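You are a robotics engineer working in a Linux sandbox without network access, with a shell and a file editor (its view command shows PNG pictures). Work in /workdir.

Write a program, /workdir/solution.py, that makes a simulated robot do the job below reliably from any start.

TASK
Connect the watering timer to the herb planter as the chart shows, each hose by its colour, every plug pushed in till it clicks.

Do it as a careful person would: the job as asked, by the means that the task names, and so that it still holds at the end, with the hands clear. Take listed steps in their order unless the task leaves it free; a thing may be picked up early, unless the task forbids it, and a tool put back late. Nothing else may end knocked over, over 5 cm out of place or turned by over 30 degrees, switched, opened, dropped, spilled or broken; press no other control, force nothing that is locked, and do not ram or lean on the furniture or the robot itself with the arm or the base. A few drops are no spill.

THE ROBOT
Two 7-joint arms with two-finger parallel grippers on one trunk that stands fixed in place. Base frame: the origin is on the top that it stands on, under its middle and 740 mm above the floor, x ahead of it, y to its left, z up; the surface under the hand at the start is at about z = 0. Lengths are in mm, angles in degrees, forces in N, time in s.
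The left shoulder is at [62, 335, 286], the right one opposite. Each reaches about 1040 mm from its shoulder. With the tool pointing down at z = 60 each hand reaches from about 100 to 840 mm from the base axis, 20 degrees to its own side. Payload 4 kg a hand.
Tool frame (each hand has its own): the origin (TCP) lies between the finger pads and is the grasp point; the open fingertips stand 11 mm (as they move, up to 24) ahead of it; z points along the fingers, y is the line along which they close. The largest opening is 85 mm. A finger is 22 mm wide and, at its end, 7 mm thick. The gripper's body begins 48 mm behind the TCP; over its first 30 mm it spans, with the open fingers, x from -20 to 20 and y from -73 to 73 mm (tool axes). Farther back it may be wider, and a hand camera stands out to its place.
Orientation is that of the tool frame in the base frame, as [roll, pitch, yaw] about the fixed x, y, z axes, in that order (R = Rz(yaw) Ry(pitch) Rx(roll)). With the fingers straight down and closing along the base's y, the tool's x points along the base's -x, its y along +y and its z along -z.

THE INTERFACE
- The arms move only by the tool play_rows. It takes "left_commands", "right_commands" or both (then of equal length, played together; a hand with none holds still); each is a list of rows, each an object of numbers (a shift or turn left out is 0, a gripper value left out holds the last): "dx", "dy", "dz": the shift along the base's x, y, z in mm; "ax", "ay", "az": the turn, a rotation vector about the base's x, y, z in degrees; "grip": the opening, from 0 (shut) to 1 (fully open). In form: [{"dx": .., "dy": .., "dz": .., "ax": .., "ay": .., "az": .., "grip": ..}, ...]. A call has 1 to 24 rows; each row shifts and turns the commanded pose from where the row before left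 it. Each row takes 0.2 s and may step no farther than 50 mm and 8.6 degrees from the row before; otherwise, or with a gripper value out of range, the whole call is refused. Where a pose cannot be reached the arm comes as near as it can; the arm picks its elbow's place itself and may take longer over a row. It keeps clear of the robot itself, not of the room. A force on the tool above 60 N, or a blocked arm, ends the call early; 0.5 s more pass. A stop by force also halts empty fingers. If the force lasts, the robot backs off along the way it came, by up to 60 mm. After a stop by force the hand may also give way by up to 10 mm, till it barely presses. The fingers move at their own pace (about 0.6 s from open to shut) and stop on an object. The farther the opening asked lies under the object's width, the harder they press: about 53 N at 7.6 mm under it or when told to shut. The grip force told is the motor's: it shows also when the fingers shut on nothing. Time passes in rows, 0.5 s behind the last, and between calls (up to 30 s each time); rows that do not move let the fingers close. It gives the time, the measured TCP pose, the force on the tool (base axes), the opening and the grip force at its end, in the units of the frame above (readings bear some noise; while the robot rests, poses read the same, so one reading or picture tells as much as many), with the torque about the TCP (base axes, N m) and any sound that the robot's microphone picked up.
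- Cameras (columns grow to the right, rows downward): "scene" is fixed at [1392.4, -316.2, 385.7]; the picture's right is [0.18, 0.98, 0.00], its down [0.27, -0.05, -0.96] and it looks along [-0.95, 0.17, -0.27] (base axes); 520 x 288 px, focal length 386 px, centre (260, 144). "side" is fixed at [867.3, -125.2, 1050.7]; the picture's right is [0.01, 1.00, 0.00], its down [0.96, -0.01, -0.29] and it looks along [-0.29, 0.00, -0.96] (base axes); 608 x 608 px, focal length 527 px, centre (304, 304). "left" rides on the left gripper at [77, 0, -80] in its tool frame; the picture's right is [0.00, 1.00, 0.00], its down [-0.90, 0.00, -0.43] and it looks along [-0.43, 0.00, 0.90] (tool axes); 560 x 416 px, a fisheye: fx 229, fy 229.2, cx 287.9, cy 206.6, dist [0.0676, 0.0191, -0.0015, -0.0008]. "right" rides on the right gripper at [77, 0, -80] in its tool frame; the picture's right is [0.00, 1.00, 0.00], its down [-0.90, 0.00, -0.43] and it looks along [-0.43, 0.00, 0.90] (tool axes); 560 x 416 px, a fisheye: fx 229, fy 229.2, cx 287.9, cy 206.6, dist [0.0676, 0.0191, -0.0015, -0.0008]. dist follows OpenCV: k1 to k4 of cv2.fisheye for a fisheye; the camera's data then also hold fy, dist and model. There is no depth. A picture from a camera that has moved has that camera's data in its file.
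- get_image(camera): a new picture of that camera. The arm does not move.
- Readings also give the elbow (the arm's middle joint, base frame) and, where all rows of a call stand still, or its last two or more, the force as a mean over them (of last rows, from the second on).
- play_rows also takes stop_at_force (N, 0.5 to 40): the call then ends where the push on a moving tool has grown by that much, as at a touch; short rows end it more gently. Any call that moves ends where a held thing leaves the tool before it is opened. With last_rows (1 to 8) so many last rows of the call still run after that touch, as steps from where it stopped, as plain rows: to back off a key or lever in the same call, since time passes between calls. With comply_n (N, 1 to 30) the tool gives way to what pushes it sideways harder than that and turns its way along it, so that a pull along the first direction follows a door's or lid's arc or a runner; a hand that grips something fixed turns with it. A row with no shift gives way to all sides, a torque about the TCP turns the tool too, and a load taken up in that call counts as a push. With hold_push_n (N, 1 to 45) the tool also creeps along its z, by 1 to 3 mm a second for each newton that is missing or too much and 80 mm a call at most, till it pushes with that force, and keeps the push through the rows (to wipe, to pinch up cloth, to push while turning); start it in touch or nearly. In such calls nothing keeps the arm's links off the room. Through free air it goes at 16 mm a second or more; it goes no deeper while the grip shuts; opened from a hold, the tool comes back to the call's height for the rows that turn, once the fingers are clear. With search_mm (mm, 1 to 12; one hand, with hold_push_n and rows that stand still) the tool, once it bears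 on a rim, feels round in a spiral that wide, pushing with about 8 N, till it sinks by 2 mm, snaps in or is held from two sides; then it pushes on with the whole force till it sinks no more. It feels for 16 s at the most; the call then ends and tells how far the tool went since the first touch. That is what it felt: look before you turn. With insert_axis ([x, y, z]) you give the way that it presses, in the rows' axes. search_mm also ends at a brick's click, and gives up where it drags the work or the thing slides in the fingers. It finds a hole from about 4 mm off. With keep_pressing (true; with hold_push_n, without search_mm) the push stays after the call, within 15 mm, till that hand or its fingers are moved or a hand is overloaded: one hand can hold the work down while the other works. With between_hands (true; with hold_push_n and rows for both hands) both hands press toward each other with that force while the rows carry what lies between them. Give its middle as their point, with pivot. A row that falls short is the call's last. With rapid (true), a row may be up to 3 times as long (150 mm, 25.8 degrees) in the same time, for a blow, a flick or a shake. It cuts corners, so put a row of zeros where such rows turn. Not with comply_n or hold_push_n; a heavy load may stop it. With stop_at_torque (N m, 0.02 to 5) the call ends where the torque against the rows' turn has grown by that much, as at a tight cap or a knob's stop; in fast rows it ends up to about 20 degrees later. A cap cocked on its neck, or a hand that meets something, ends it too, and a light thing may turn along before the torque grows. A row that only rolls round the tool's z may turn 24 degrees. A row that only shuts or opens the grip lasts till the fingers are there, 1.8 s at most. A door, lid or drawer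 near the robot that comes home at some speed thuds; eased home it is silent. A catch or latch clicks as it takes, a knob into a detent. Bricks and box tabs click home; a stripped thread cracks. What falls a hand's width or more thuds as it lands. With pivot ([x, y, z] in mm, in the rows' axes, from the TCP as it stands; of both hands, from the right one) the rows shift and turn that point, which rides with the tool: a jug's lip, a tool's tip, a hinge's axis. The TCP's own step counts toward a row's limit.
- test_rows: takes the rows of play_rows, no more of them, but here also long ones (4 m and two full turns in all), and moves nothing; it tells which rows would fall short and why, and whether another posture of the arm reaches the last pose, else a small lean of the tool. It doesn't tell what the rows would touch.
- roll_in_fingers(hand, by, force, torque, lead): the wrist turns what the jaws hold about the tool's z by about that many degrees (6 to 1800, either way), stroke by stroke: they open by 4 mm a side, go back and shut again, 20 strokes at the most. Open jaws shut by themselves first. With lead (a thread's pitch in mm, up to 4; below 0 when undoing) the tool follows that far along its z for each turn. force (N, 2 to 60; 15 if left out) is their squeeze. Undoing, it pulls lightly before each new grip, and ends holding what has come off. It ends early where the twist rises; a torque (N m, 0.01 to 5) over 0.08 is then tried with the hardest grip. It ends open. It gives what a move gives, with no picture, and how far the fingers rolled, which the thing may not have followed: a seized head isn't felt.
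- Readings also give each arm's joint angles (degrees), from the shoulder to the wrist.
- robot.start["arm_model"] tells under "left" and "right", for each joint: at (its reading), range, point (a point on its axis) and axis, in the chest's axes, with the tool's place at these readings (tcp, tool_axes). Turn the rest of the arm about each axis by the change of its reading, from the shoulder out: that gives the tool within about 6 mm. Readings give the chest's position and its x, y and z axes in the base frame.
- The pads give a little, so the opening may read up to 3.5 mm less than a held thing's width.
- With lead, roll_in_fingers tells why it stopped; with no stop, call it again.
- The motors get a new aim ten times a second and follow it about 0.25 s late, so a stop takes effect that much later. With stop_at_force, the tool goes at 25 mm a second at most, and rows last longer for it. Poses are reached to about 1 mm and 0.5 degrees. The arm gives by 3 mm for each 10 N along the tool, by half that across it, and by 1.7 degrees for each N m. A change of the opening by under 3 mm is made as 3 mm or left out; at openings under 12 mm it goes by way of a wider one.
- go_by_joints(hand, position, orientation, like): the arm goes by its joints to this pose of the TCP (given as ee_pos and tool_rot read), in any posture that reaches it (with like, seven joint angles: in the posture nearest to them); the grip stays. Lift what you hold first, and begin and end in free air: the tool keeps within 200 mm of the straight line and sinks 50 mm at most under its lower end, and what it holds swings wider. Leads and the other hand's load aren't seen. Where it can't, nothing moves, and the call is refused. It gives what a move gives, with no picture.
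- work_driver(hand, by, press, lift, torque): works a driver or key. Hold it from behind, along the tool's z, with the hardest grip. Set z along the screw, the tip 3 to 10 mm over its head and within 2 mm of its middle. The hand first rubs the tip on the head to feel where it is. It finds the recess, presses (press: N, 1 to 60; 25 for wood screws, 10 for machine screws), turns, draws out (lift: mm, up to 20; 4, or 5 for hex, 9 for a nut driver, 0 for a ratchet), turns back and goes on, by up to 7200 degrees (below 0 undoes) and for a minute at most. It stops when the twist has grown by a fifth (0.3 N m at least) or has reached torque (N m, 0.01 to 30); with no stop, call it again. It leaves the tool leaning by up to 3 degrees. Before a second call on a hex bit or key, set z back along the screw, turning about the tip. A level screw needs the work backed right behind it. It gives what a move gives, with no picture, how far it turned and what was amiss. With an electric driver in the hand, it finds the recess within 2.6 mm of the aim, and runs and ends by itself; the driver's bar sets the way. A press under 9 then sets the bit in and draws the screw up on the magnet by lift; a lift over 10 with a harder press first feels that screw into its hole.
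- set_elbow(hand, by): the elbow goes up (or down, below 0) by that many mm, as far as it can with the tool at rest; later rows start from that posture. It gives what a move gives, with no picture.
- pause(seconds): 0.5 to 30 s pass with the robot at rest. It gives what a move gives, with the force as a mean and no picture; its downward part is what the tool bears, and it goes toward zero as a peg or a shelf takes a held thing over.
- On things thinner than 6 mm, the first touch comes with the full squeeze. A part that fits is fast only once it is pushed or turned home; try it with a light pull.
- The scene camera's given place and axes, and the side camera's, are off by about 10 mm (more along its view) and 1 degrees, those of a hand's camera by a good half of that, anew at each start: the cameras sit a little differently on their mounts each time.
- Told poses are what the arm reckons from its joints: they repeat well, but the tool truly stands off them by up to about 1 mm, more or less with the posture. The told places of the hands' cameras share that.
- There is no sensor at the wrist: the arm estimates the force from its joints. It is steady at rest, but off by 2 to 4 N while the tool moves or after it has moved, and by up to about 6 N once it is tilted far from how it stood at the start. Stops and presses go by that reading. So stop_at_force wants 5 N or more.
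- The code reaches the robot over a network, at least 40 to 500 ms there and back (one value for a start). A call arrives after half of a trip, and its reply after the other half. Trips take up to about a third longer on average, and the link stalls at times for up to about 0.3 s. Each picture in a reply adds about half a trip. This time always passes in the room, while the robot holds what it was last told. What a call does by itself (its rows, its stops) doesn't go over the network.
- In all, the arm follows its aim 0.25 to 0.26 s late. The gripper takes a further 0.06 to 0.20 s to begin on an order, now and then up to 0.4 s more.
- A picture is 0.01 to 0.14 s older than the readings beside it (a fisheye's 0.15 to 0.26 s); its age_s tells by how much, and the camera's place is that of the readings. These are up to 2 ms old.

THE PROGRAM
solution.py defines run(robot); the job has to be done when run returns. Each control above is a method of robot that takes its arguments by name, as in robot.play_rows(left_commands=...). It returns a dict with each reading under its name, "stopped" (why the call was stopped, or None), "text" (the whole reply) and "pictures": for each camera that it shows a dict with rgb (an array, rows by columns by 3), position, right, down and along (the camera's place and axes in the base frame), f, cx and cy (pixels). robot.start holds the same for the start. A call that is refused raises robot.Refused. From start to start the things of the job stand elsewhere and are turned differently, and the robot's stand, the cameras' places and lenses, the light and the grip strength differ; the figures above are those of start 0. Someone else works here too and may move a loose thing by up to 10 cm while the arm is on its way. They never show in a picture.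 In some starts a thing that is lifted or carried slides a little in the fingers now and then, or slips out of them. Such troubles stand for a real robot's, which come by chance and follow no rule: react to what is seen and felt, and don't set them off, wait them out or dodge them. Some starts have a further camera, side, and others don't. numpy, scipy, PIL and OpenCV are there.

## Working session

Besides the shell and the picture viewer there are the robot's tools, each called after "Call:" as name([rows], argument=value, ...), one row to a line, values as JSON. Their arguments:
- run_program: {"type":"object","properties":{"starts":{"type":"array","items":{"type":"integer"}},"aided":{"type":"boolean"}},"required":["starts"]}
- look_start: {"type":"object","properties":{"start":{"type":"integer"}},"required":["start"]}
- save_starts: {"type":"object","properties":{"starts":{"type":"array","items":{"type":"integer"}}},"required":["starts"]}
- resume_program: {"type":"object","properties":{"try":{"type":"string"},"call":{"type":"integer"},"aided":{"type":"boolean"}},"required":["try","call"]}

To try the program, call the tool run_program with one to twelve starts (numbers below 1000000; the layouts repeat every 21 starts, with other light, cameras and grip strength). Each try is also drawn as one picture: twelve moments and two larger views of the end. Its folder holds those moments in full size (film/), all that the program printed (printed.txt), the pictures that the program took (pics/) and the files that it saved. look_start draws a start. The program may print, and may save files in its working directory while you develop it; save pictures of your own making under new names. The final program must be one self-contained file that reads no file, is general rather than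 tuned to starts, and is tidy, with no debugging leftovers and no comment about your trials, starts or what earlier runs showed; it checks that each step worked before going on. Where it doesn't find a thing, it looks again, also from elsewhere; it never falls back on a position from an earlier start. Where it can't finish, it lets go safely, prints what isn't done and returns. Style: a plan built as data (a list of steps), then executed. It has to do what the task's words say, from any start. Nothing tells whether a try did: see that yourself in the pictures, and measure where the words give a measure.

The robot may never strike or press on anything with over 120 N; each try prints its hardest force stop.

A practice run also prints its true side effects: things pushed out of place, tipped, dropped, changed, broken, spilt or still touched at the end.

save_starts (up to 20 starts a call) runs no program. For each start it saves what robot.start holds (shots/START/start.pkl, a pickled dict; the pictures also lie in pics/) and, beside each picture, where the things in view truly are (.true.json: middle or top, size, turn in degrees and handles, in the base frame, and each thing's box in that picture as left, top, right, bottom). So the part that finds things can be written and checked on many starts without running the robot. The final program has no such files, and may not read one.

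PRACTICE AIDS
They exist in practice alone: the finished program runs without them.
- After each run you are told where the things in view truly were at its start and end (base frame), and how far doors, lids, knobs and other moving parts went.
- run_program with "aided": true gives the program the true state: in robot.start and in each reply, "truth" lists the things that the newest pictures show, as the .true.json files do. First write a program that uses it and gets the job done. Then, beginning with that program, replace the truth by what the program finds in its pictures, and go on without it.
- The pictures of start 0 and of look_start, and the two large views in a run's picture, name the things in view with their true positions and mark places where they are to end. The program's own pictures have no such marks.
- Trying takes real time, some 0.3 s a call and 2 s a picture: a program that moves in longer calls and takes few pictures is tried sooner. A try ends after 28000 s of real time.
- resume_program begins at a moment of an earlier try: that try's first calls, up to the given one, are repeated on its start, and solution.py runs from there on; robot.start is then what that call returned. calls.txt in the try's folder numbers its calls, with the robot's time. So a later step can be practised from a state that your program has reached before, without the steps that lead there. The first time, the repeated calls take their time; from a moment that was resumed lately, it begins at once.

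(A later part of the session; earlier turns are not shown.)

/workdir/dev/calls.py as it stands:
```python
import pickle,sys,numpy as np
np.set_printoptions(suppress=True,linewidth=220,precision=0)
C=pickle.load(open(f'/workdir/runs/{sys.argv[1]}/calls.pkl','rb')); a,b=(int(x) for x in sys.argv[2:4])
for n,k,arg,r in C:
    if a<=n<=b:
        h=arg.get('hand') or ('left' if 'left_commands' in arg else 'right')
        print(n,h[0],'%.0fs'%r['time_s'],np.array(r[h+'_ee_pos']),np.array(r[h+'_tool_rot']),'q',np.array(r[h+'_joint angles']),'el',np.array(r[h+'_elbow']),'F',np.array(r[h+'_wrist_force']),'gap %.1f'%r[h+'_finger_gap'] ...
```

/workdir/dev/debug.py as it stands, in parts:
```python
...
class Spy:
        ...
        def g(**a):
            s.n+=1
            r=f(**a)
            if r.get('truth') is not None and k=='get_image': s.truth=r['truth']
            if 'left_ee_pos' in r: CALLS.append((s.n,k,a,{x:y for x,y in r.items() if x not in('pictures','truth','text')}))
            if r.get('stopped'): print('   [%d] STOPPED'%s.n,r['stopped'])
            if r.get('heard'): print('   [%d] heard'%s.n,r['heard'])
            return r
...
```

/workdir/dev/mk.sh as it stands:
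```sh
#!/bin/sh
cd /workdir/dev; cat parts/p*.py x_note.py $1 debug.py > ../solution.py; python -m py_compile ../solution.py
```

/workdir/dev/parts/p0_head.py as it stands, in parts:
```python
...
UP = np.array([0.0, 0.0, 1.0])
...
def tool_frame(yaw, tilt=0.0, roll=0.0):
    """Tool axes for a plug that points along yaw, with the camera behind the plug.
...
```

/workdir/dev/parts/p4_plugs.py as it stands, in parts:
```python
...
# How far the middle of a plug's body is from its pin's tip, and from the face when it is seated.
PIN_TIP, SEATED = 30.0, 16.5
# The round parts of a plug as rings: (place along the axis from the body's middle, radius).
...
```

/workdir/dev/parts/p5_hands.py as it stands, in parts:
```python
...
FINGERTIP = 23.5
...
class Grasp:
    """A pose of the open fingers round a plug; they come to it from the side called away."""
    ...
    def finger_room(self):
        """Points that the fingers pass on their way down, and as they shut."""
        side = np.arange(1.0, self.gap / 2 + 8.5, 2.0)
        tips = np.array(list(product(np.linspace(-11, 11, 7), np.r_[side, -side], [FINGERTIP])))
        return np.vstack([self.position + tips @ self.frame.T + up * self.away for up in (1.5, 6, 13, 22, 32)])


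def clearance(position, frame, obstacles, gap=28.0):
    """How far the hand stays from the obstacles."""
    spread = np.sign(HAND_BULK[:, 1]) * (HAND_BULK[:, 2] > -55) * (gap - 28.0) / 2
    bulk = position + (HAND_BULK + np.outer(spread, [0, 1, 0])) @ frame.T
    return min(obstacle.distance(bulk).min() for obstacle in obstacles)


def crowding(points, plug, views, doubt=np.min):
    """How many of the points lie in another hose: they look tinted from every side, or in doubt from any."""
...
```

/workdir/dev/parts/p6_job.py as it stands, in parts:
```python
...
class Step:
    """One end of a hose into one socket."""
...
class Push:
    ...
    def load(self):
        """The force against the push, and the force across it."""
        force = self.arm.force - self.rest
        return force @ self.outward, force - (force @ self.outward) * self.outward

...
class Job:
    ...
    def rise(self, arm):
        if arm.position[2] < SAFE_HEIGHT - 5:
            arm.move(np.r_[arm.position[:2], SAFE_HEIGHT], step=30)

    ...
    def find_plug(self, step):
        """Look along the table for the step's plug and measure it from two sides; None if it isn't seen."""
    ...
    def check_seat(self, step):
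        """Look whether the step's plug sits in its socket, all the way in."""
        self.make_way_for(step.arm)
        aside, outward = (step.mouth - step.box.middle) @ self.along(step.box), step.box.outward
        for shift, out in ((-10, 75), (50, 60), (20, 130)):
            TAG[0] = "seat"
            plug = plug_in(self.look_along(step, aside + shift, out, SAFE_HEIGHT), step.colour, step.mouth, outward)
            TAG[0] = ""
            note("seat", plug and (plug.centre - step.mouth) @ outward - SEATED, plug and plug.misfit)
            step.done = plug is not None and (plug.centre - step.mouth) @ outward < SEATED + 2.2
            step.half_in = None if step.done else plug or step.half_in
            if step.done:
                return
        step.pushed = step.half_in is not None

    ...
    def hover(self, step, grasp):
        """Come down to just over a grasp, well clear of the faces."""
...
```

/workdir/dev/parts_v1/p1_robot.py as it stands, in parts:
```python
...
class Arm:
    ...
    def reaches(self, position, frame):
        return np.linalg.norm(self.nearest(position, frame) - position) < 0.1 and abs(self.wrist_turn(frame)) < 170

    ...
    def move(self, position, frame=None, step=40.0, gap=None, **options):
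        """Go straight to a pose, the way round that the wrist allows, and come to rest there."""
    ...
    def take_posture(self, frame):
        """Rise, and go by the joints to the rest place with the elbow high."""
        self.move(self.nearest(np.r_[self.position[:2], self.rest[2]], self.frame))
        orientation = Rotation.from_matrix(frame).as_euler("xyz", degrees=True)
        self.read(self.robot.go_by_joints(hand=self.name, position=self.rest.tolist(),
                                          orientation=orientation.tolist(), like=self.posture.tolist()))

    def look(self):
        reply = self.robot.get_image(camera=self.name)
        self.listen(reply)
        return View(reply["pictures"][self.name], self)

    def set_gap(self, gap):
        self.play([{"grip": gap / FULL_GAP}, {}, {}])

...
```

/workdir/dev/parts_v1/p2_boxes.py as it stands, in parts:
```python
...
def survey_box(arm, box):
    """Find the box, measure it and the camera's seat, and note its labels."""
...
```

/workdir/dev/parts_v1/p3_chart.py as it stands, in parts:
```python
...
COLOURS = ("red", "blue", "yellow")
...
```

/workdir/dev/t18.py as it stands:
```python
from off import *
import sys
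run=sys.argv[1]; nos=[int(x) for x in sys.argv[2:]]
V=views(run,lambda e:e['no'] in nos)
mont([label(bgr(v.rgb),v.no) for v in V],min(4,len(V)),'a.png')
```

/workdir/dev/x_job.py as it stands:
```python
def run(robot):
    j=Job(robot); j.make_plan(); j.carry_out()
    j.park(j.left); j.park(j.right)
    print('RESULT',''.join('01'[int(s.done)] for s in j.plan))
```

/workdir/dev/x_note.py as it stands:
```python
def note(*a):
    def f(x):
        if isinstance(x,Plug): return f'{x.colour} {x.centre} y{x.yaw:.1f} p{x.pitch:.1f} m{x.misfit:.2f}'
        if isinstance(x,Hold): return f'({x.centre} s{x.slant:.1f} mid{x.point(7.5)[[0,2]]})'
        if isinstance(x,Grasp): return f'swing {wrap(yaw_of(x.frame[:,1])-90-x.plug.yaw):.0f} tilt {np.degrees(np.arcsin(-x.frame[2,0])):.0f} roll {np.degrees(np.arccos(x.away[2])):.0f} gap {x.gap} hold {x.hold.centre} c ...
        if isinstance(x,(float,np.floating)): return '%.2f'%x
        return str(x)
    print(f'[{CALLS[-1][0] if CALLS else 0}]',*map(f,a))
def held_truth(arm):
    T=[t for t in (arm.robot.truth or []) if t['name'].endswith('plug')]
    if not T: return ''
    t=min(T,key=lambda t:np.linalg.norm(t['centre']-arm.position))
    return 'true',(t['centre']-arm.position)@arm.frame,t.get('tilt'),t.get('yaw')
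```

```bash
cd /workdir/dev; sed -i 's/PIN_TIP, SEATED = 30.0, 16.5/PIN_TIP, SEATED = 30.0, 15.5/' parts/p4_plugs.py; sed -i 's/< SEATED + 2.2/< SEATED + 2.6/' parts/p6_job.py; python res.py 015_start37 3 1; grep -n -A40 "yellow hose into the left socket of the planter" ../runs/015_start7/notes.txt | cut -c1-140 | tail -32; grep -n "STEP" ../runs/015_start7/notes.txt | cut -c1-100
```

```text
[('yellow', 'left', 'planter')]
195-[433] push d 1.9 u -0.0 z 0.4 | pitch 0.3 yaw 0.2 roll 0.2 | Fn 2.6 Fu -0.3 Fz -0.5
196-[434] push d 4.2 u 0.3 z 1.8 | pitch 0.2 yaw -0.6 roll 0.1 | Fn 5.0 Fu -2.4 Fz -2.4
197-[435] push d 4.3 u 0.3 z 1.8 | pitch -0.0 yaw -0.2 roll -0.2 | Fn 7.1 Fu 0.3 Fz -1.6
198-[436] push d 5.5 u 0.4 z 2.0 | pitch -0.2 yaw 0.0 roll -0.2 | Fn 8.3 Fu 0.8 Fz -0.8
199-[437] push d 7.6 u 0.1 z 1.9 | pitch -0.3 yaw 0.1 roll -0.1 | Fn 8.6 Fu 0.3 Fz 1.0
200-[438] push d 7.6 u 0.2 z 2.0 | pitch -0.1 yaw 0.0 roll -0.1 | Fn 11.4 Fu 1.4 Fz 1.4
201-[439] push d 7.6 u 0.2 z 1.9 | pitch -0.3 yaw -0.1 roll 0.2 | Fn 14.6 Fu 1.5 Fz 1.5
202-[440] push d 7.6 u 0.2 z 2.0 | pitch 0.1 yaw -0.3 roll 0.3 | Fn 17.3 Fu 1.5 Fz -0.2
203-[441] push d 8.1 u 0.2 z 1.9 | pitch 0.1 yaw -0.1 roll -0.3 | Fn 20.0 Fu 2.7 Fz 1.7
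204-[442] push d 8.2 u 0.2 z 1.9 | pitch -0.2 yaw 0.0 roll -0.1 | Fn 20.9 Fu 1.8 Fz 2.7
205-[443] push d 8.4 u 0.2 z 1.9 | pitch -0.0 yaw -0.1 roll 0.0 | Fn 23.8 Fu 1.5 Fz 1.2
206-[444] push d 8.5 u 0.2 z 1.9 | pitch 0.1 yaw -0.3 roll 0.2 | Fn 26.0 Fu 1.9 Fz 1.3
207-[445] push d 9.3 u 0.1 z 1.4 | pitch -0.3 yaw -0.0 roll 0.1 | Fn 27.4 Fu 0.9 Fz 0.1
208-[446] push d 9.3 u 0.2 z 1.4 | pitch -0.2 yaw -0.1 roll 0.0 | Fn 30.0 Fu 1.2 Fz 0.6
209-[447] push d 9.3 u 0.2 z 1.5 | pitch 0.1 yaw -0.1 roll -0.1 | Fn 30.8 Fu 2.0 Fz 2.2
210-[448] push d 9.4 u -0.0 z 1.5 | pitch 0.1 yaw 0.7 roll 0.0 | Fn 29.5 Fu 1.9 Fz 2.9
211-[449] push d 9.4 u 0.0 z 1.5 | pitch 0.2 yaw 0.4 roll 0.2 | Fn 30.7 Fu 0.7 Fz 2.1
212-   [450] STOPPED stopped in row 2 (left hand): the arm was blocked; the commanded pose is now the measured one
213-[450] LAY [159.7 115.    0. ] 141.75
214-   [455] STOPPED stopped in row 6 (left hand): the force on the tool changed by as much as was asked; the commanded pose now lies on the
215-[455] TROUBLE the left arm was stopped in row 2 (left hand): the arm was blocked; the commanded pose is now the measured one
216-[463] fit yellow [288.2 128.9   6.5] y177.2 p0.5 m0.04 [157.7 113.9   6.5]
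217-[466] refit yellow [288.2 128.6   7.3] y177.0 p-0.9 m0.06
218-[466] grasp tilt 15 roll 0 gap 28 z 26.7 cost 0.2
219-[470] gap 16.00 [0.2 0.  0.4] [2.  3.5 2. ]
220-[474] hold (x-2.8 z20.5 s15.0 mid[-10.1  22.5]) [-1.6  0.7] [-2.4  0.5] 16.00 ('true', array([-10.1,   0.1,  22.2]), 90, -45.0)
221-[478] push d -3.0 u 0.1 z 0.2 | pitch 0.1 yaw -0.4 roll 0.2 | Fn 0.0 Fu 0.0 Fz 0.0
222-[479] push d 0.2 u -0.8 z 0.3 | pitch -0.2 yaw 0.1 roll -0.3 | Fn 1.3 Fu -0.3 Fz 0.6
223-[480] push d 2.6 u -0.0 z -0.3 | pitch 0.1 yaw 0.0 roll 0.2 | Fn 1.3 Fu 1.1 Fz 0.1
224-[481] push d 3.4 u 0.1 z 0.7 | pitch 0.2 yaw -0.1 roll -0.3 | Fn 3.6 Fu 0.4 Fz -2.0
225-[482] push d 4.1 u 0.1 z 0.7 | pitch 0.1 yaw 0.0 roll 0.2 | Fn 8.1 Fu -0.6 Fz -0.2
226-[483] push d 4.5 u 0.2 z 0.8 | pitch -0.1 yaw -0.2 roll 0.0 | Fn 10.5 Fu 0.3 Fz 0.2
5:[46] STEP the yellow hose into the right socket of the timer
24:[110] STEP the blue hose into the middle socket of the timer
167:[345] STEP the red hose into the left socket of the timer
186:[408] STEP the yellow hose into the left socket of the planter
252:[594] STEP the red hose into the middle socket of the planter
272:[632] STEP the blue hose into the right socket of the planter
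```

Call:
resume_program(try="015_start37", call=488, aided=true)

```text
start 37: the program ran to its end; ended at 824 s after 63 calls; force stops 1, the hardest at 82 N; side effects: none; picture: runs/018_start37/film.png
truly, at the start (base frame, mm): red hose middle [404.0, -230.0, 5.0]; red hose plug middle [616.0, -445.0, 8.0], turned -129.0 degrees; red hose plug middle [194.0, -14.0, 8.0], turned -125.0 degrees; blue hose middle [469.0, -107.0, 3.0]; blue hose plug middle [695.0, -314.0, 8.0], turned -132.0 degrees; blue hose plug middle [242.0, 100.0, 8.0], turned -132.0 degrees; yellow hose middle [465.0, -273.0, 3.0]; yellow hose plug middle [700.0, -470.0, 8.0], turned -130.0 degrees; yellow hose plug middle [223.0, -86.0, 8.0], turned -125.0 degrees; watering chart middle [277.0, -581.0, 133.0], turned 123.0 degrees
truly, at the end (base frame, mm): red hose middle [406.0, -222.0, 5.0]; red hose plug middle [613.0, -445.0, 9.0], turned -131.0 degrees; red hose plug middle [190.0, -9.0, 9.0], turned -131.0 degrees; blue hose middle [469.0, -107.0, 3.0]; blue hose plug middle [695.0, -314.0, 8.0], turned -132.0 degrees; blue hose plug middle [242.0, 100.0, 8.0], turned -132.0 degrees; yellow hose middle [453.0, -190.0, 23.0]; yellow hose plug middle [452.0, -326.0, 45.0], turned 134.0 degrees; yellow hose plug middle [331.0, -206.0, 45.0], turned -45.0 degrees; watering chart middle [277.0, -581.0, 133.0], turned 123.0 degrees
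[19] its plug could only be taken in a grip that does not suit the socket
RESULT 111100
```

```bash
cd /workdir/runs; grep -v push 018_start37/notes.txt | cut -c1-150; cat 018_start37/printed.txt | head; grep -c . 018_start37/calls.txt; grep -n -i "stop" 018_start37/calls.txt | head
```

```text
[0] STEP the yellow hose into the left socket of the planter
[6] fit yellow [169.6 -37.5   8. ] y127.6 p0.0 m0.03 [123.6  12.8   8. ]
[9] refit yellow [168.9 -37.    8. ] y127.7 p0.0 m0.04
[9] grasp swing 90 tilt 15 roll 0 gap 44 hold [-4.  -0.  27.7] cost 7.9
[14] gap 30.80 [ 0.1 -0.6 -0. ] [-1.9 -0.2  0.3]
[14] LAY [124.4 115.    0. ] 127.71
[19] TROUBLE its plug could only be taken in a grip that does not suit the socket
[27] fit yellow [216.   24.1   8. ] y114.3 p0.0 m0.05 [134.5  89.1   8. ]
[30] refit yellow [215.8  24.1   8. ] y114.6 p0.0 m0.06
[30] grasp swing 0 tilt 15 roll 0 gap 28 hold [-2.7 -0.  20.1] cost 0.2
[35] gap 16.80 [ 0.6 -0.3 -0.4] [-1.2  0.8  1.1]
[38] hold ([-3.3  0.  19.8] s15.0 mid[-10.6  21.8]) 0.77 16.80 ('true', array([-10.2,   0.3,  21.1]), 89, -46.0)
   [55] heard snap
[62] seat -0.00 0.02
RESULT 111100
[19] its plug could only be taken in a grip that does not suit the socket
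RESULT 111100
551
```

```bash
cd /workdir/dev; ./mk.sh x_job.py
```

```text
(no output)
```

Call:
run_program(starts=[49,52,45,58,44,54], aided=true)

```text
start 49: the program ran to its end; ended at 653 s after 368 calls; force stops 0; side effects: none; picture: runs/019_start49/film.png
truly, at the start (base frame, mm): red hose middle [567.0, -124.0, 7.0]; red hose plug middle [807.0, -309.0, 8.0], turned -121.0 degrees; red hose plug middle [369.0, 105.0, 8.0], turned -152.0 degrees; blue hose middle [516.0, -29.0, 6.0]; blue hose plug middle [691.0, -279.0, 10.0], turned -59.0 degrees; blue hose plug middle [315.0, 204.0, 8.0], turned -151.0 degrees; yellow hose middle [514.0, -41.0, 5.0]; yellow hose plug middle [784.0, -122.0, -22.0], turned -92.0 degrees; yellow hose plug middle [275.0, 139.0, 8.0], turned -127.0 degrees; watering chart middle [298.0, -491.0, 133.0], turned 134.0 degrees
truly, at the end (base frame, mm): red hose middle [533.0, -102.0, 25.0]; red hose plug middle [608.0, -340.0, 45.0], turned 135.0 degrees; red hose plug middle [324.0, -58.0, 45.0], turned -45.0 degrees; blue hose middle [483.0, -59.0, 29.0]; blue hose plug middle [565.0, -298.0, 45.0], turned -45.0 degrees; blue hose plug middle [246.0, 20.0, 45.0], turned 134.0 degrees; yellow hose middle [494.0, -69.0, 27.0]; yellow hose plug middle [523.0, -255.0, 45.0], turned 135.0 degrees; yellow hose plug middle [402.0, -135.0, 45.0], turned -44.0 degrees; watering chart middle [298.0, -491.0, 133.0], turned 134.0 degrees
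[68] its plug lay where it could not be taken
[126] its plug could only be taken in a grip that does not suit the socket
[186] its plug could only be taken in a grip that does not suit the socket
RESULT 111111

start 52: the program ran to its end; ended at 631 s after 361 calls; force stops 0; side effects: none; picture: runs/019_start52/film.png
truly, at the start (base frame, mm): red hose middle [369.0, -135.0, 3.0]; red hose plug middle [548.0, -379.0, 8.0], turned -137.0 degrees; red hose plug middle [190.0, 111.0, 8.0], turned -142.0 degrees; blue hose middle [474.0, -207.0, 5.0]; blue hose plug middle [619.0, -465.0, 8.0], turned -159.0 degrees; blue hose plug middle [242.0, -20.0, 8.0], turned -117.0 degrees; yellow hose middle [404.0, -210.0, 6.0]; yellow hose plug middle [649.0, -393.0, 8.0], turned -136.0 degrees; yellow hose plug middle [173.0, -13.0, 8.0], turned -143.0 degrees; watering chart middle [316.0, -544.0, 133.0], turned 138.0 degrees
truly, at the end (base frame, mm): red hose middle [480.0, -179.0, 19.0]; red hose plug middle [536.0, -411.0, 45.0], turned 136.0 degrees; red hose plug middle [254.0, -128.0, 45.0], turned -46.0 degrees; blue hose middle [412.0, -136.0, 19.0]; blue hose plug middle [494.0, -368.0, 45.0], turned 136.0 degrees; blue hose plug middle [176.0, -51.0, 45.0], turned -46.0 degrees; yellow hose middle [494.0, -148.0, 19.0]; yellow hose plug middle [452.0, -326.0, 45.0], turned 134.0 degrees; yellow hose plug middle [331.0, -206.0, 45.0], turned -45.0 degrees; watering chart middle [316.0, -544.0, 133.0], turned 138.0 degrees
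[110] its plug could only be taken in a grip that does not suit the socket
[171] its plug could only be taken in a grip that does not suit the socket
[229] its plug could only be taken in a grip that does not suit the socket
RESULT 111111

start 45: the program ran to its end; ended at 676 s after 442 calls; force stops 0; side effects: none; picture: runs/019_start45/film.png
truly, at the start (base frame, mm): red hose middle [519.0, -201.0, 5.0]; red hose plug middle [778.0, -340.0, 8.0], turned -103.0 degrees; red hose plug middle [298.0, 5.0, 8.0], turned -131.0 degrees; blue hose middle [544.0, -157.0, 3.0]; blue hose plug middle [723.0, -404.0, 8.0], turned -146.0 degrees; blue hose plug middle [341.0, 72.0, 8.0], turned -139.0 degrees; yellow hose middle [451.0, -95.0, 5.0]; yellow hose plug middle [712.0, -250.0, 8.0], turned -115.0 degrees; yellow hose plug middle [205.0, 87.0, 8.0], turned -126.0 degrees; watering chart middle [395.0, -538.0, 133.0], turned 149.0 degrees
truly, at the end (base frame, mm): red hose middle [545.0, -112.0, 23.0]; red hose plug middle [607.0, -340.0, 45.0], turned -44.0 degrees; red hose plug middle [324.0, -58.0, 45.0], turned 135.0 degrees; blue hose middle [486.0, -64.0, 22.0]; blue hose plug middle [564.0, -298.0, 45.0], turned 136.0 degrees; blue hose plug middle [247.0, 20.0, 45.0], turned -45.0 degrees; yellow hose middle [569.0, -80.0, 19.0]; yellow hose plug middle [523.0, -255.0, 45.0], turned 135.0 degrees; yellow hose plug middle [402.0, -135.0, 45.0], turned -45.0 degrees; watering chart middle [395.0, -538.0, 133.0], turned 149.0 degrees
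[145] its plug could only be taken in a grip that does not suit the socket
[165] its plug could only be taken in a grip that does not suit the socket
[220] neither its plug nor its hose could be taken
[232] neither its plug nor its hose could be taken
[254] its plug lay where it could not be taken
[275] its plug could only be taken in a grip that does not suit the socket
[334] its plug could only be taken in a grip that does not suit the socket
RESULT 111111

start 58: the program ran to its end; ended at 533 s after 340 calls; force stops 0; side effects: none; picture: runs/019_start58/film.png
truly, at the start (base frame, mm): red hose middle [404.0, -230.0, 5.0]; red hose plug middle [616.0, -445.0, 8.0], turned -129.0 degrees; red hose plug middle [194.0, -14.0, 8.0], turned -125.0 degrees; blue hose middle [469.0, -107.0, 3.0]; blue hose plug middle [695.0, -314.0, 8.0], turned -132.0 degrees; blue hose plug middle [242.0, 100.0, 8.0], turned -132.0 degrees; yellow hose middle [465.0, -273.0, 3.0]; yellow hose plug middle [700.0, -469.0, 8.0], turned -130.0 degrees; yellow hose plug middle [223.0, -86.0, 8.0], turned -125.0 degrees; watering chart middle [277.0, -581.0, 133.0], turned 123.0 degrees
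truly, at the end (base frame, mm): red hose middle [468.0, -178.0, 21.0]; red hose plug middle [536.0, -411.0, 45.0], turned 135.0 degrees; red hose plug middle [254.0, -128.0, 45.0], turned -45.0 degrees; blue hose middle [415.0, -138.0, 20.0]; blue hose plug middle [494.0, -369.0, 45.0], turned 135.0 degrees; blue hose plug middle [177.0, -50.0, 45.0], turned -46.0 degrees; yellow hose middle [504.0, -157.0, 19.0]; yellow hose plug middle [452.0, -326.0, 45.0], turned 134.0 degrees; yellow hose plug middle [331.0, -206.0, 45.0], turned -45.0 degrees
[147] its plug could only be taken in a grip that does not suit the socket
[208] its plug could only be taken in a grip that does not suit the socket
RESULT 111111

start 44: the program ran to its end; ended at 735 s after 504 calls; force stops 0; side effects: none; picture: runs/019_start44/film.png
truly, at the start (base frame, mm): red hose middle [339.0, -114.0, 3.0]; red hose plug middle [528.0, -355.0, 8.0], turned -142.0 degrees; red hose plug middle [150.0, 127.0, 8.0], turned -142.0 degrees; blue hose middle [457.0, -83.0, 3.0]; blue hose plug middle [655.0, -317.0, 8.0], turned -140.0 degrees; blue hose plug middle [258.0, 150.0, 8.0], turned -140.0 degrees; yellow hose middle [539.0, -148.0, 3.0]; yellow hose plug middle [745.0, -376.0, 8.0], turned -138.0 degrees; yellow hose plug middle [334.0, 79.0, 8.0], turned -138.0 degrees; watering chart middle [243.0, -573.0, 133.0], turned 146.0 degrees
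truly, at the end (base frame, mm): red hose middle [396.0, -166.0, 11.0]; red hose plug middle [531.0, -395.0, 9.0], turned -131.0 degrees; red hose plug middle [254.0, -128.0, 45.0], turned -45.0 degrees; blue hose middle [412.0, -137.0, 21.0]; blue hose plug middle [494.0, -369.0, 45.0], turned 135.0 degrees; blue hose plug middle [176.0, -51.0, 45.0], turned -46.0 degrees; yellow hose middle [500.0, -152.0, 19.0]; yellow hose plug middle [452.0, -326.0, 45.0], turned 135.0 degrees; yellow hose plug middle [331.0, -206.0, 45.0], turned -45.0 degrees
[103] the fingers shut on nothing
[119] the fingers shut on nothing
[135] the fingers shut on nothing
[149] neither its plug nor its hose could be taken
[161] neither its plug nor its hose could be taken
[217] the fingers shut on nothing
[334] neither its plug nor its hose could be taken
[346] neither its plug nor its hose could be taken
[358] neither its plug nor its hose could be taken
[370] neither its plug nor its hose could be taken
[382] neither its plug nor its hose could be taken
[404] neither its plug nor its hose could be taken
[416] neither its plug nor its hose could be taken
[428] neither its plug nor its hose could be taken
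[440] neither its plug nor its hose could be taken
[452] neither its plug nor its hose could be taken
RESULT 101111

start 54: the program ran to its end; ended at 736 s after 429 calls; force stops 1, the hardest at 60 N; side effects: none; picture: runs/019_start54/film.png
truly, at the start (base frame, mm): red hose middle [470.0, -248.0, 3.0]; red hose plug middle [712.0, -436.0, 8.0], turned -128.0 degrees; red hose plug middle [227.0, -60.0, 8.0], turned -128.0 degrees; blue hose middle [314.0, -79.0, 3.0]; blue hose plug middle [547.0, -278.0, 8.0], turned -131.0 degrees; blue hose plug middle [81.0, 120.0, 8.0], turned -130.0 degrees; yellow hose middle [481.0, -190.0, 3.0]; yellow hose plug middle [716.0, -387.0, 8.0], turned -130.0 degrees; yellow hose plug middle [246.0, 8.0, 8.0], turned -130.0 degrees; watering chart middle [372.0, -602.0, 133.0], turned 134.0 degrees
truly, at the end (base frame, mm): red hose middle [478.0, -180.0, 17.0]; red hose plug middle [536.0, -411.0, 45.0], turned 135.0 degrees; red hose plug middle [254.0, -128.0, 45.0], turned -45.0 degrees; blue hose middle [411.0, -135.0, 22.0]; blue hose plug middle [494.0, -369.0, 45.0], turned 136.0 degrees; blue hose plug middle [176.0, -50.0, 45.0], turned -45.0 degrees; yellow hose middle [498.0, -150.0, 19.0]; yellow hose plug middle [452.0, -326.0, 45.0], turned 135.0 degrees; yellow hose plug middle [331.0, -206.0, 45.0], turned -45.0 degrees
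[179] a finger came down on something beside its plug
[196] a finger came down on something beside its plug
[212] the left arm was stopped in row 1 (left hand): the force on the tool passed its limi
[228] the fingers shut on nothing
[244] the left arm was stopped in row 2 (left hand): the held thing left the tool; the com
[265] its plug could only be taken in a grip that does not suit the socket
[315] the left arm was stopped in row 3 (left hand): the held thing left the tool; the com
RESULT 111111
```

```bash
cd /workdir/runs; cat > ../dev/n.sh <<'E'
#!/bin/sh
# n.sh RUN FROM TO
grep -v -E "\] push |heard|as much as was asked" /workdir/runs/$1/notes.txt | awk -v a=$2 -v b=$3 '{n=$1; gsub(/[^0-9]/,"",n); if (n+0>=a && n+0<=b) print}' | cut -c1-135
E
chmod +x ../dev/n.sh; ../dev/n.sh 019_start44 88 150; echo; ../dev/n.sh 019_start54 160 320; echo; ../dev/n.sh 019_start45 200 280
```

```text
[89] seat 0.00 0.04
[89] STEP the red hose into the left socket of the timer
[95] fit red [ 521.3 -349.7    8. ] y-51.0 p0.0 m0.02 [-6.5 43.   8. ]
[98] refit red [ 521.6 -350.1    8. ] y-50.9 p0.0 m0.02
[98] grasp swing -90 tilt 15 roll 0 gap 44 hold [-0.   0.  27.7] cost 7.2
[103] gap 0.00 [ 2.1 -0.1  2.5] [ 0.2 -0.4  4.6]
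[103] TROUBLE the fingers shut on nothing
[111] fit red [ 516.2 -344.     8. ] y-46.3 p0.0 m0.02 [ 1.1 43.4  8. ]
[114] refit red [ 516.1 -344.     8. ] y-46.5 p0.0 m0.02
[114] grasp swing -90 tilt 15 roll 0 gap 44 hold [ 0.   0.  27.7] cost 7.2
[119] gap 0.00 [1.3 0.4 2.7] [1.1 0.8 4.6]
[119] TROUBLE the fingers shut on nothing
[127] fit red [ 507.5 -336.9    8. ] y-43.8 p0.0 m0.02 [12.3 42.3  8. ]
[130] refit red [ 507.9 -337.3    8. ] y-44.2 p0.0 m0.02
[130] grasp swing -90 tilt 25 roll 0 gap 44 hold [-4.   0.  27.7] cost 8.4
[135] gap 0.00 [1.3 0.3 2.8] [0.6 0.1 5.1]
[135] TROUBLE the fingers shut on nothing
[143] fit red [ 499.3 -333.2    8. ] y-40.4 p0.0 m0.02 [20.7 39.1  8. ]
[149] TOW 17 None
[149] TROUBLE neither its plug nor its hose could be taken

[163] seat 0.00 0.03
[163] STEP the yellow hose into the left socket of the planter
[170] fit yellow [163.5  66.8   8. ] y151.9 p0.0 m0.06 [202.2  82.6   8. ]
[173] refit yellow [163.6  67.1   8. ] y151.7 p0.0 m0.07
[173] grasp swing 0 tilt 15 roll 0 gap 28 hold [ 7.   0.  17.5] cost 7.2
[179] TROUBLE a finger came down on something beside its plug
[187] fit yellow [163.6  66.9   8. ] y152.3 p0.0 m0.05 [202.1  82.7   8. ]
[190] refit yellow [163.7  66.8   8. ] y152.2 p0.0 m0.05
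[190] grasp swing 0 tilt -0 roll 0 gap 28 hold [ 7.  -0.  18.5] cost 8.0
[196] TROUBLE a finger came down on something beside its plug
[204] fit yellow [163.7  67.    8. ] y152.4 p0.0 m0.05 [202.1  82.8   8. ]
[207] refit yellow [163.8  67.    8. ] y152.0 p0.0 m0.06
[207] grasp swing 90 tilt -0 roll 0 gap 44 hold [-4.   0.  27.7] cost 8.2
   [212] STOPPED stopped in row 1 (left hand): the force on the tool passed its limit at 60 N (the readings are from after the stop); t
[212] TROUBLE the left arm was stopped in row 1 (left hand): the force on the tool passed its limit at 60 N (the readings are from afte
[220] fit yellow [179.5  58.3   8. ] y157.8 p0.0 m0.05 [184.8  87.9   8. ]
[223] refit yellow [179.2  58.7   8. ] y157.8 p0.0 m0.05
[223] grasp swing 90 tilt -0 roll 0 gap 44 hold [-4.   0.  27.7] cost 8.2
[228] gap 0.00 [-0.7 -0.5  4.2] [ 0.9  0.8 11.2]
[228] TROUBLE the fingers shut on nothing
[236] fit yellow [195.9  50.5   8. ] y163.1 p0.0 m0.03 [167.7  94.    8. ]
[239] refit yellow [195.6  50.9   8. ] y163.6 p0.0 m0.04
[239] grasp swing 90 tilt -0 roll 0 gap 44 hold [-4.  -0.  27.7] cost 8.2
   [244] STOPPED stopped in row 2 (left hand): the held thing left the tool; the commanded pose is now the measured one
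[244] TROUBLE the left arm was stopped in row 2 (left hand): the held thing left the tool; the commanded pose is now the measured one
[247] STEP the red hose into the middle socket of the planter
[252] fit red [203. -44.   8.] y139.1 p0.0 m0.02 [95.8 32.2  8. ]
[255] refit red [203.5 -44.3   8. ] y139.2 p0.0 m0.03
[255] grasp swing 90 tilt 15 roll 0 gap 44 hold [-0.   0.  27.7] cost 7.2
[260] gap 30.70 [-0.1 -0.2 -0.2] [ 1.8 -0.6  3.9]
[260] LAY [ 60.3 130.    0. ] 139.21
[265] TROUBLE its plug could only be taken in a grip that does not suit the socket
[273] fit red [294.3  -2.8   8. ] y134.5 p0.0 m0.01 [ 60.4 125.9   8. ]
[276] refit red [294.2  -2.9   8. ] y134.3 p0.0 m0.05
[276] grasp swing 0 tilt 15 roll 0 gap 28 hold [-2.7  0.  20.1] cost 0.2
[281] gap 16.10 [ 0.  -0.3  0.1] [ 3.7 -0.8  2.7]
[284] hold ([-3.  -0.  20.2] s14.7 mid[-10.3  22.1]) -1.01 16.10 ('true', array([-10.4,  -0.2,  21.9]), 89, -45.0)
[301] seat -0.50 0.01
[301] STEP the blue hose into the right socket of the planter
[307] fit blue [193.8  27.2   8. ] y154.5 p0.0 m0.02 [152.7  76.    8. ]
[310] refit blue [194.1  26.7   8. ] y154.6 p0.0 m0.02
[310] grasp swing 90 tilt 15 roll 0 gap 44 hold [ 0.   0.  27.7] cost 7.2
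   [315] STOPPED stopped in row 3 (left hand): the held thing left the tool; the commanded pose is now the measured one
[315] TROUBLE the left arm was stopped in row 3 (left hand): the held thing left the tool; the commanded pose is now the measured one

[207] seat 0.50 0.02
[207] STEP the yellow hose into the left socket of the planter
[214] fit yellow [174.9 107.1   8. ] y137.4 p0.0 m0.04 [221.7  19.1   8. ]
[220] TOW 12 None
[220] TROUBLE neither its plug nor its hose could be taken
[226] fit yellow [175.8 106.5  11.9] y137.6 p-2.4 m0.05 [220.6  19.2  11.9]
[232] TOW 16 None
[232] TROUBLE neither its plug nor its hose could be taken
[238] fit yellow [174.6 107.    8. ] y137.7 p0.0 m0.05 [221.8  18.7   8. ]
[244] TOW 15 [-17.1  81.5  26.3]
[244] grasp swing 0 tilt 10 roll 0 gap 22 hold [-36.3   0.   24.9] cost 12.6
[250] gap 3.60 [ 0.  -0.5  0.5] [0.  0.2 0.7]
[250] LAY [-72.1 115.    0. ] 164.17
[254] TROUBLE its plug lay where it could not be taken
[262] fit yellow [256.1  57.6   8. ] y157.1 p0.0 m0.05 [129.3  41.6   8. ]
[265] refit yellow [255.9  57.8   8. ] y157.2 p0.0 m0.05
[265] grasp swing 90 tilt 15 roll 0 gap 44 hold [-0.  -0.  27.7] cost 7.2
[270] gap 30.40 [-0.7  0.2  0.1] [0.2 1.9 1. ]
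[270] LAY [129.6 145.    0. ] 157.19
[275] TROUBLE its plug could only be taken in a grip that does not suit the socket
```

```bash
cd /workdir/dev; python - <<'E'
import pickle
L=pickle.load(open('/workdir/runs/019_start54/log.pkl','rb'))
print([(e['no']) for e in L if 163<e['no']<180])
for e in L:
    if e['no'] in (174,): print([(t['name'],t['centre'],t.get('yaw'),t.get('tilt')) for t in e['truth'] if 'plug' in t['name']])
E
python calls.py 019_start54 175 180; python calls.py 019_start54 210 213;  OMP_NUM_THREADS=1 python t18.py 019_start54 169 171 174
```

```text
[164, 167, 169, 171, 174]
[('red hose plug', [536.0, -411.0, 45.0], 134.0, 90), ('red hose plug', [198.0, -40.0, 9.0], -130.0, 90), ('blue hose plug', [494.0, -369.0, 45.0], 134.0, 90), ('blue hose plug', [167.0, 46.0, 8.0], -122.0, 90), ('yellow hose plug', [452.0, -326.0, 45.0], 135.0, 90), ('yellow hose plug', [157.0, 70.0, 8.0], -118.0, 90)]
175 l 304s [166.  70. 150.] [180.   0.  62.] q [  73.   10.    6.  129.   -1.   40. -128.] el [ 88. 259. 700.] F [-0. -2.  2.] gap 43.9  
176 l 307s [162.  69. 150.] [180.  15. -28.] q [ 52.  20. -10. 119.  -6.  54. -29.] el [150. 224. 683.] F [ 2. -2. -0.] gap 28.1  
177 l 309s [162.  68.  71.] [180.  15. -28.] q [ 53.  30.  -9. 124.  -6.  39. -29.] el [190. 167. 651.] F [ 1. -0.  1.] gap 28.1  
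178 l 310s [162.  68.  51.] [-180.   15.  -28.] q [ 54.  33.  -9. 125.  -5.  35. -29.] el [200. 149. 639.] F [ 1. -1.  2.] gap 28.1  
179 l 312s [162.  67.  37.] [-180.   15.  -28.] q [ 53.  35.  -9. 125.  -5.  33. -28.] el [209. 139. 630.] F [0. 0. 2.] gap 28.1 stopped in row 5 (left hand): the force  
180 l 314s [162.  68.  37.] [-180.   15.  -28.] q [ 53.  35.  -9. 125.  -5.  33. -28.] el [209. 139. 630.] F [-0.  0.  1.] gap 43.9  
210 l 369s [165.  71.  60.] [-180.   -0.   62.] q [  72.   25.    6.  136.   -8.   19. -122.] el [120. 161. 666.] F [3. 0. 3.] gap 44.5  
211 l 371s [166.  71.  36.] [-180.   -0.   62.] q [  71.   30.    4.  137.   -9.   14. -121.] el [134. 135. 651.] F [ 2. -1.  2.] gap 44.5  
212 l 372s [167.  70.  40.] [-180.    0.   62.] q [  70.   29.    4.  137.   -9.   14. -120.] el [134. 141. 654.] F [ 0. -1.  2.] gap 0.0 stopped in row 1 (left hand): the force  
213 l 374s [167.  70.  40.] [180.   0.  62.] q [  70.   29.    4.  137.   -9.   14. -120.] el [134. 141. 654.] F [ 1. -0.  2.] gap 28.1  
```

View /workdir/dev/a.png

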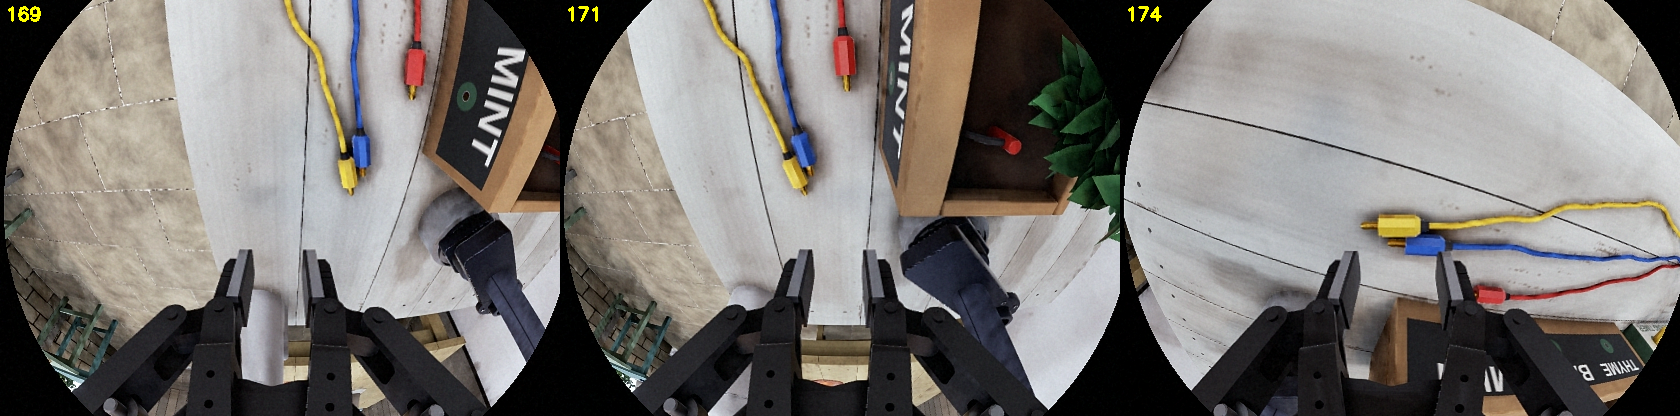

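```bash
cd /workdir/dev; cat > x_exp.py <<'E'
def run(robot):
    j=Job(robot); a=j.right
    j.left.take_posture(tool_frame(-135,10)); a.take_posture(tool_frame(-135,10))
    survey_box(a,j.timer); j.planter.outward=j.timer.outward; j.planter.middle=j.timer.middle+340*j.timer.across
    k=0
    for h,sq,tilt in [(4.2,0,15),(4.2,28.5,15),(3,28.5,15),(3,28.5,0),(3,0,15),(2,28.5,15),(2,28.5,0),(2,0,15),(1,28.5,15),(1,0,15),(1,28.5,0),(5.2,28.5,15),(3,26,15),(2,26,25)]:
        s=Step(COLOURS[k%3],j.timer,0,a); k+=1
        try:
            plug,views=j.find_plug(s)
            frame=tool_frame(plug.yaw-90,tilt,plug.pitch); g=Grasp(plug,plug.centre+frame@[0,0,-h-FINGERTIP],frame,44,UP,0)
            if clearance(g.position,frame,j.boxes,44)<3 or crowding(g.finger_room(),plug,views)>3 or not a.reaches(g.position,frame): print('RESULT skip',h,sq,tilt); continue
            j.hover(s,g); a.move(g.position+24*UP,frame,step=8); f0=a.force
            a.move(g.position,frame,step=6,stop_at_force=10); z1=(a.position-g.position)[2]; f1=(a.force-f0)[2]
            a.set_gap(sq); z2=(a.position-g.position)[2]; f2=(a.force-f0)[2]; g2=a.gap; gf=CALLS[-1][3]['right_grip_force']
            a.move(a.position+50*UP,step=15); a.look(); t=held_truth(a)
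            print('RESULT h',h,'sq',sq,'t',tilt,'| %.1f %.0fN | %.1f %.0fN gap %.1f %.0fN | %.1f'%(z1,f1,z2,f2,g2,gf,a.gap),t[1].round(),t[2])
            a.move(g.position+UP,frame,step=8,stop_at_force=8)
        except Trouble as t: print('RESULT',h,sq,tilt,str(t)[30:90])
        a.set_gap(44); j.rise(a)
E
./mk.sh x_exp.py
```

```text
(no output)
```

Call:
run_program(starts=[59,34], aided=true)

```text
start 59: the program ran to its end; ended at 269 s after 166 calls; force stops 0; side effects: none; picture: runs/020_start59/film.png
truly, at the start (base frame, mm): red hose middle [434.0, -60.0, 3.0]; red hose plug middle [638.0, -289.0, 8.0], turned -138.0 degrees; red hose plug middle [230.0, 168.0, 8.0], turned -138.0 degrees; blue hose middle [520.0, -228.0, 3.0]; blue hose plug middle [765.0, -413.0, 8.0], turned -128.0 degrees; blue hose plug middle [279.0, -42.0, 8.0], turned -134.0 degrees; yellow hose middle [375.0, -130.0, 5.0]; yellow hose plug middle [579.0, -346.0, 8.0], turned -120.0 degrees; yellow hose plug middle [194.0, 112.0, 8.0], turned -135.0 degrees; watering chart middle [351.0, -582.0, 133.0], turned 120.0 degrees
truly, at the end (base frame, mm): red hose middle [433.0, -60.0, 3.0]; red hose plug middle [637.0, -289.0, 8.0], turned -138.0 degrees; red hose plug middle [230.0, 168.0, 9.0], turned -138.0 degrees; blue hose middle [520.0, -228.0, 3.0]; blue hose plug middle [765.0, -413.0, 8.0], turned -128.0 degrees; blue hose plug middle [279.0, -42.0, 9.0], turned -134.0 degrees; yellow hose middle [374.0, -127.0, 5.0]; yellow hose plug middle [576.0, -346.0, 8.0], turned -123.0 degrees; yellow hose plug middle [192.0, 116.0, 9.0], turned -137.0 degrees; watering chart middle [351.0, -582.0, 133.0], turned 120.0 degrees
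RESULT skip 4.2 0 15
RESULT skip 4.2 28.5 15
RESULT h 3 sq 28.5 t 15 | 0.0 -0N | 0.2 0N gap 30.8 16N | 30.8 [ 0.  7. 27.] 90
RESULT h 3 sq 28.5 t 0 | -0.3 0N | 2.7 2N gap 28.3 1N | 28.0 [ 1.  5. 76.] 90
RESULT skip 3 0 15
RESULT h 2 sq 28.5 t 15 | 0.3 -0N | 0.8 -1N gap 30.8 17N | 30.8 [ 1.  7. 26.] 90
RESULT skip 2 28.5 0
RESULT skip 2 0 15
RESULT h 1 sq 28.5 t 15 | -0.2 -1N | 1.4 -0N gap 30.8 16N | 30.8 [-1.  7. 27.] 90
RESULT skip 1 0 15
RESULT skip 1 28.5 0
RESULT h 5.2 sq 28.5 t 15 | 0.2 -0N | 0.8 1N gap 28.3 0N | 28.0 [12.  6. 77.] 90
RESULT h 3 sq 26 t 15 | -0.2 0N | -0.1 0N gap 30.8 28N | 30.8 [ 1.  6. 26.] 90
RESULT skip 2 26 25

start 34: the program ran to its end; ended at 224 s after 146 calls; force stops 0; side effects: none; picture: runs/020_start34/film.png
truly, at the start (base frame, mm): red hose middle [510.0, -161.0, 3.0]; red hose plug middle [730.0, -375.0, 8.0], turned -134.0 degrees; red hose plug middle [290.0, 53.0, 8.0], turned -134.0 degrees; blue hose middle [477.0, -99.0, 4.0]; blue hose plug middle [671.0, -336.0, 8.0], turned -142.0 degrees; blue hose plug middle [282.0, 137.0, 8.0], turned -141.0 degrees; yellow hose middle [389.0, -171.0, 3.0]; yellow hose plug middle [601.0, -392.0, 8.0], turned -136.0 degrees; yellow hose plug middle [177.0, 51.0, 8.0], turned -136.0 degrees; watering chart middle [310.0, -578.0, 133.0], turned 145.0 degrees
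truly, at the end (base frame, mm): red hose middle [510.0, -161.0, 3.0]; red hose plug middle [730.0, -375.0, 8.0], turned -134.0 degrees; red hose plug middle [290.0, 53.0, 8.0], turned -134.0 degrees; blue hose middle [477.0, -99.0, 4.0]; blue hose plug middle [671.0, -336.0, 8.0], turned -142.0 degrees; blue hose plug middle [282.0, 137.0, 8.0], turned -141.0 degrees; yellow hose middle [386.0, -169.0, 3.0]; yellow hose plug middle [596.0, -391.0, 8.0], turned -136.0 degrees; yellow hose plug middle [175.0, 52.0, 9.0], turned -135.0 degrees; watering chart middle [310.0, -578.0, 133.0], turned 145.0 degrees
RESULT skip 4.2 0 15
RESULT skip 4.2 28.5 15
RESULT h 3 sq 28.5 t 15 | -0.6 -0N | 0.7 1N gap 30.7 16N | 30.7 [-0.  7. 27.] 90
RESULT skip 3 28.5 0
RESULT skip 3 0 15
RESULT h 2 sq 28.5 t 15 | 0.4 -0N | 1.7 1N gap 30.7 16N | 30.7 [ 0.  8. 27.] 90
RESULT skip 2 28.5 0
RESULT skip 2 0 15
RESULT h 1 sq 28.5 t 15 | 0.6 3N | 2.2 5N gap 31.3 16N | 31.3 [ 1.  8. 27.] 89
RESULT skip 1 0 15
RESULT skip 1 28.5 0
RESULT h 5.2 sq 28.5 t 15 | 0.6 1N | 1.5 2N gap 28.4 1N | 28.4 [12.  6. 78.] 90
RESULT skip 3 26 15
RESULT skip 2 26 25
```

```bash
cd /workdir/dev; cat > x_exp.py <<'E'
def run(robot):
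    j=Job(robot); a=j.left
    j.right.take_posture(tool_frame(-135,10)); a.take_posture(tool_frame(-135,10))
    survey_box(a,j.planter); j.timer.outward=j.planter.outward; j.timer.middle=j.planter.middle-340*j.planter.across
    k=0; cols=list(COLOURS)
    for h,sq,tilt,off in [(h,27.5,t,o) for h in (1,-1) for t,o in ((0,0),(15,0),(-15,0),(0,5),(25,0),(15,7),(0,-5),(15,-4))]+[(3,27.5,0,0),(3,27.5,0,4),(3,27.5,15,7)]:
      for _ in range(3):
        s=Step(cols[k%len(cols)],j.planter,0,a); k+=1
        try:
            plug,views=j.find_plug(s)
            frame=tool_frame(plug.yaw+90,tilt,-plug.pitch); g=Grasp(plug,plug.centre+frame@[off,0,-h-FINGERTIP],frame,44,UP,0)
            if clearance(g.position,frame,j.boxes,44)<3 or crowding(g.finger_room(),plug,views)>3 or not a.reaches(g.position,frame): continue
            j.hover(s,g); a.move(g.position+24*UP,frame,step=8); f0=a.force
            a.move(g.position,frame,step=6,stop_at_force=10); z1=(a.position-g.position)[2]; f1=(a.force-f0)[2]
            a.set_gap(sq); z2=(a.position-g.position)[2]; f2=(a.force-f0)[2]; g2=a.gap; gf=CALLS[-1][3]['left_grip_force']
            a.move(a.position+50*UP,step=15)
            print('RESULT h',h,'t',tilt,off,s.colour[0],'| %.1f %.0fN | %.1f %.0fN gap %.1f | %.1f'%(z1+h,f1,z2+h,f2,g2,a.gap))
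            a.move(g.position+(5-h)*UP,frame,step=8,stop_at_force=8)
        except Trouble as t: print('RESULT',h,sq,tilt,str(t)[30:90])
        a.set_gap(44); j.rise(a); break
E
./mk.sh x_exp.py
```

```text
(no output)
```

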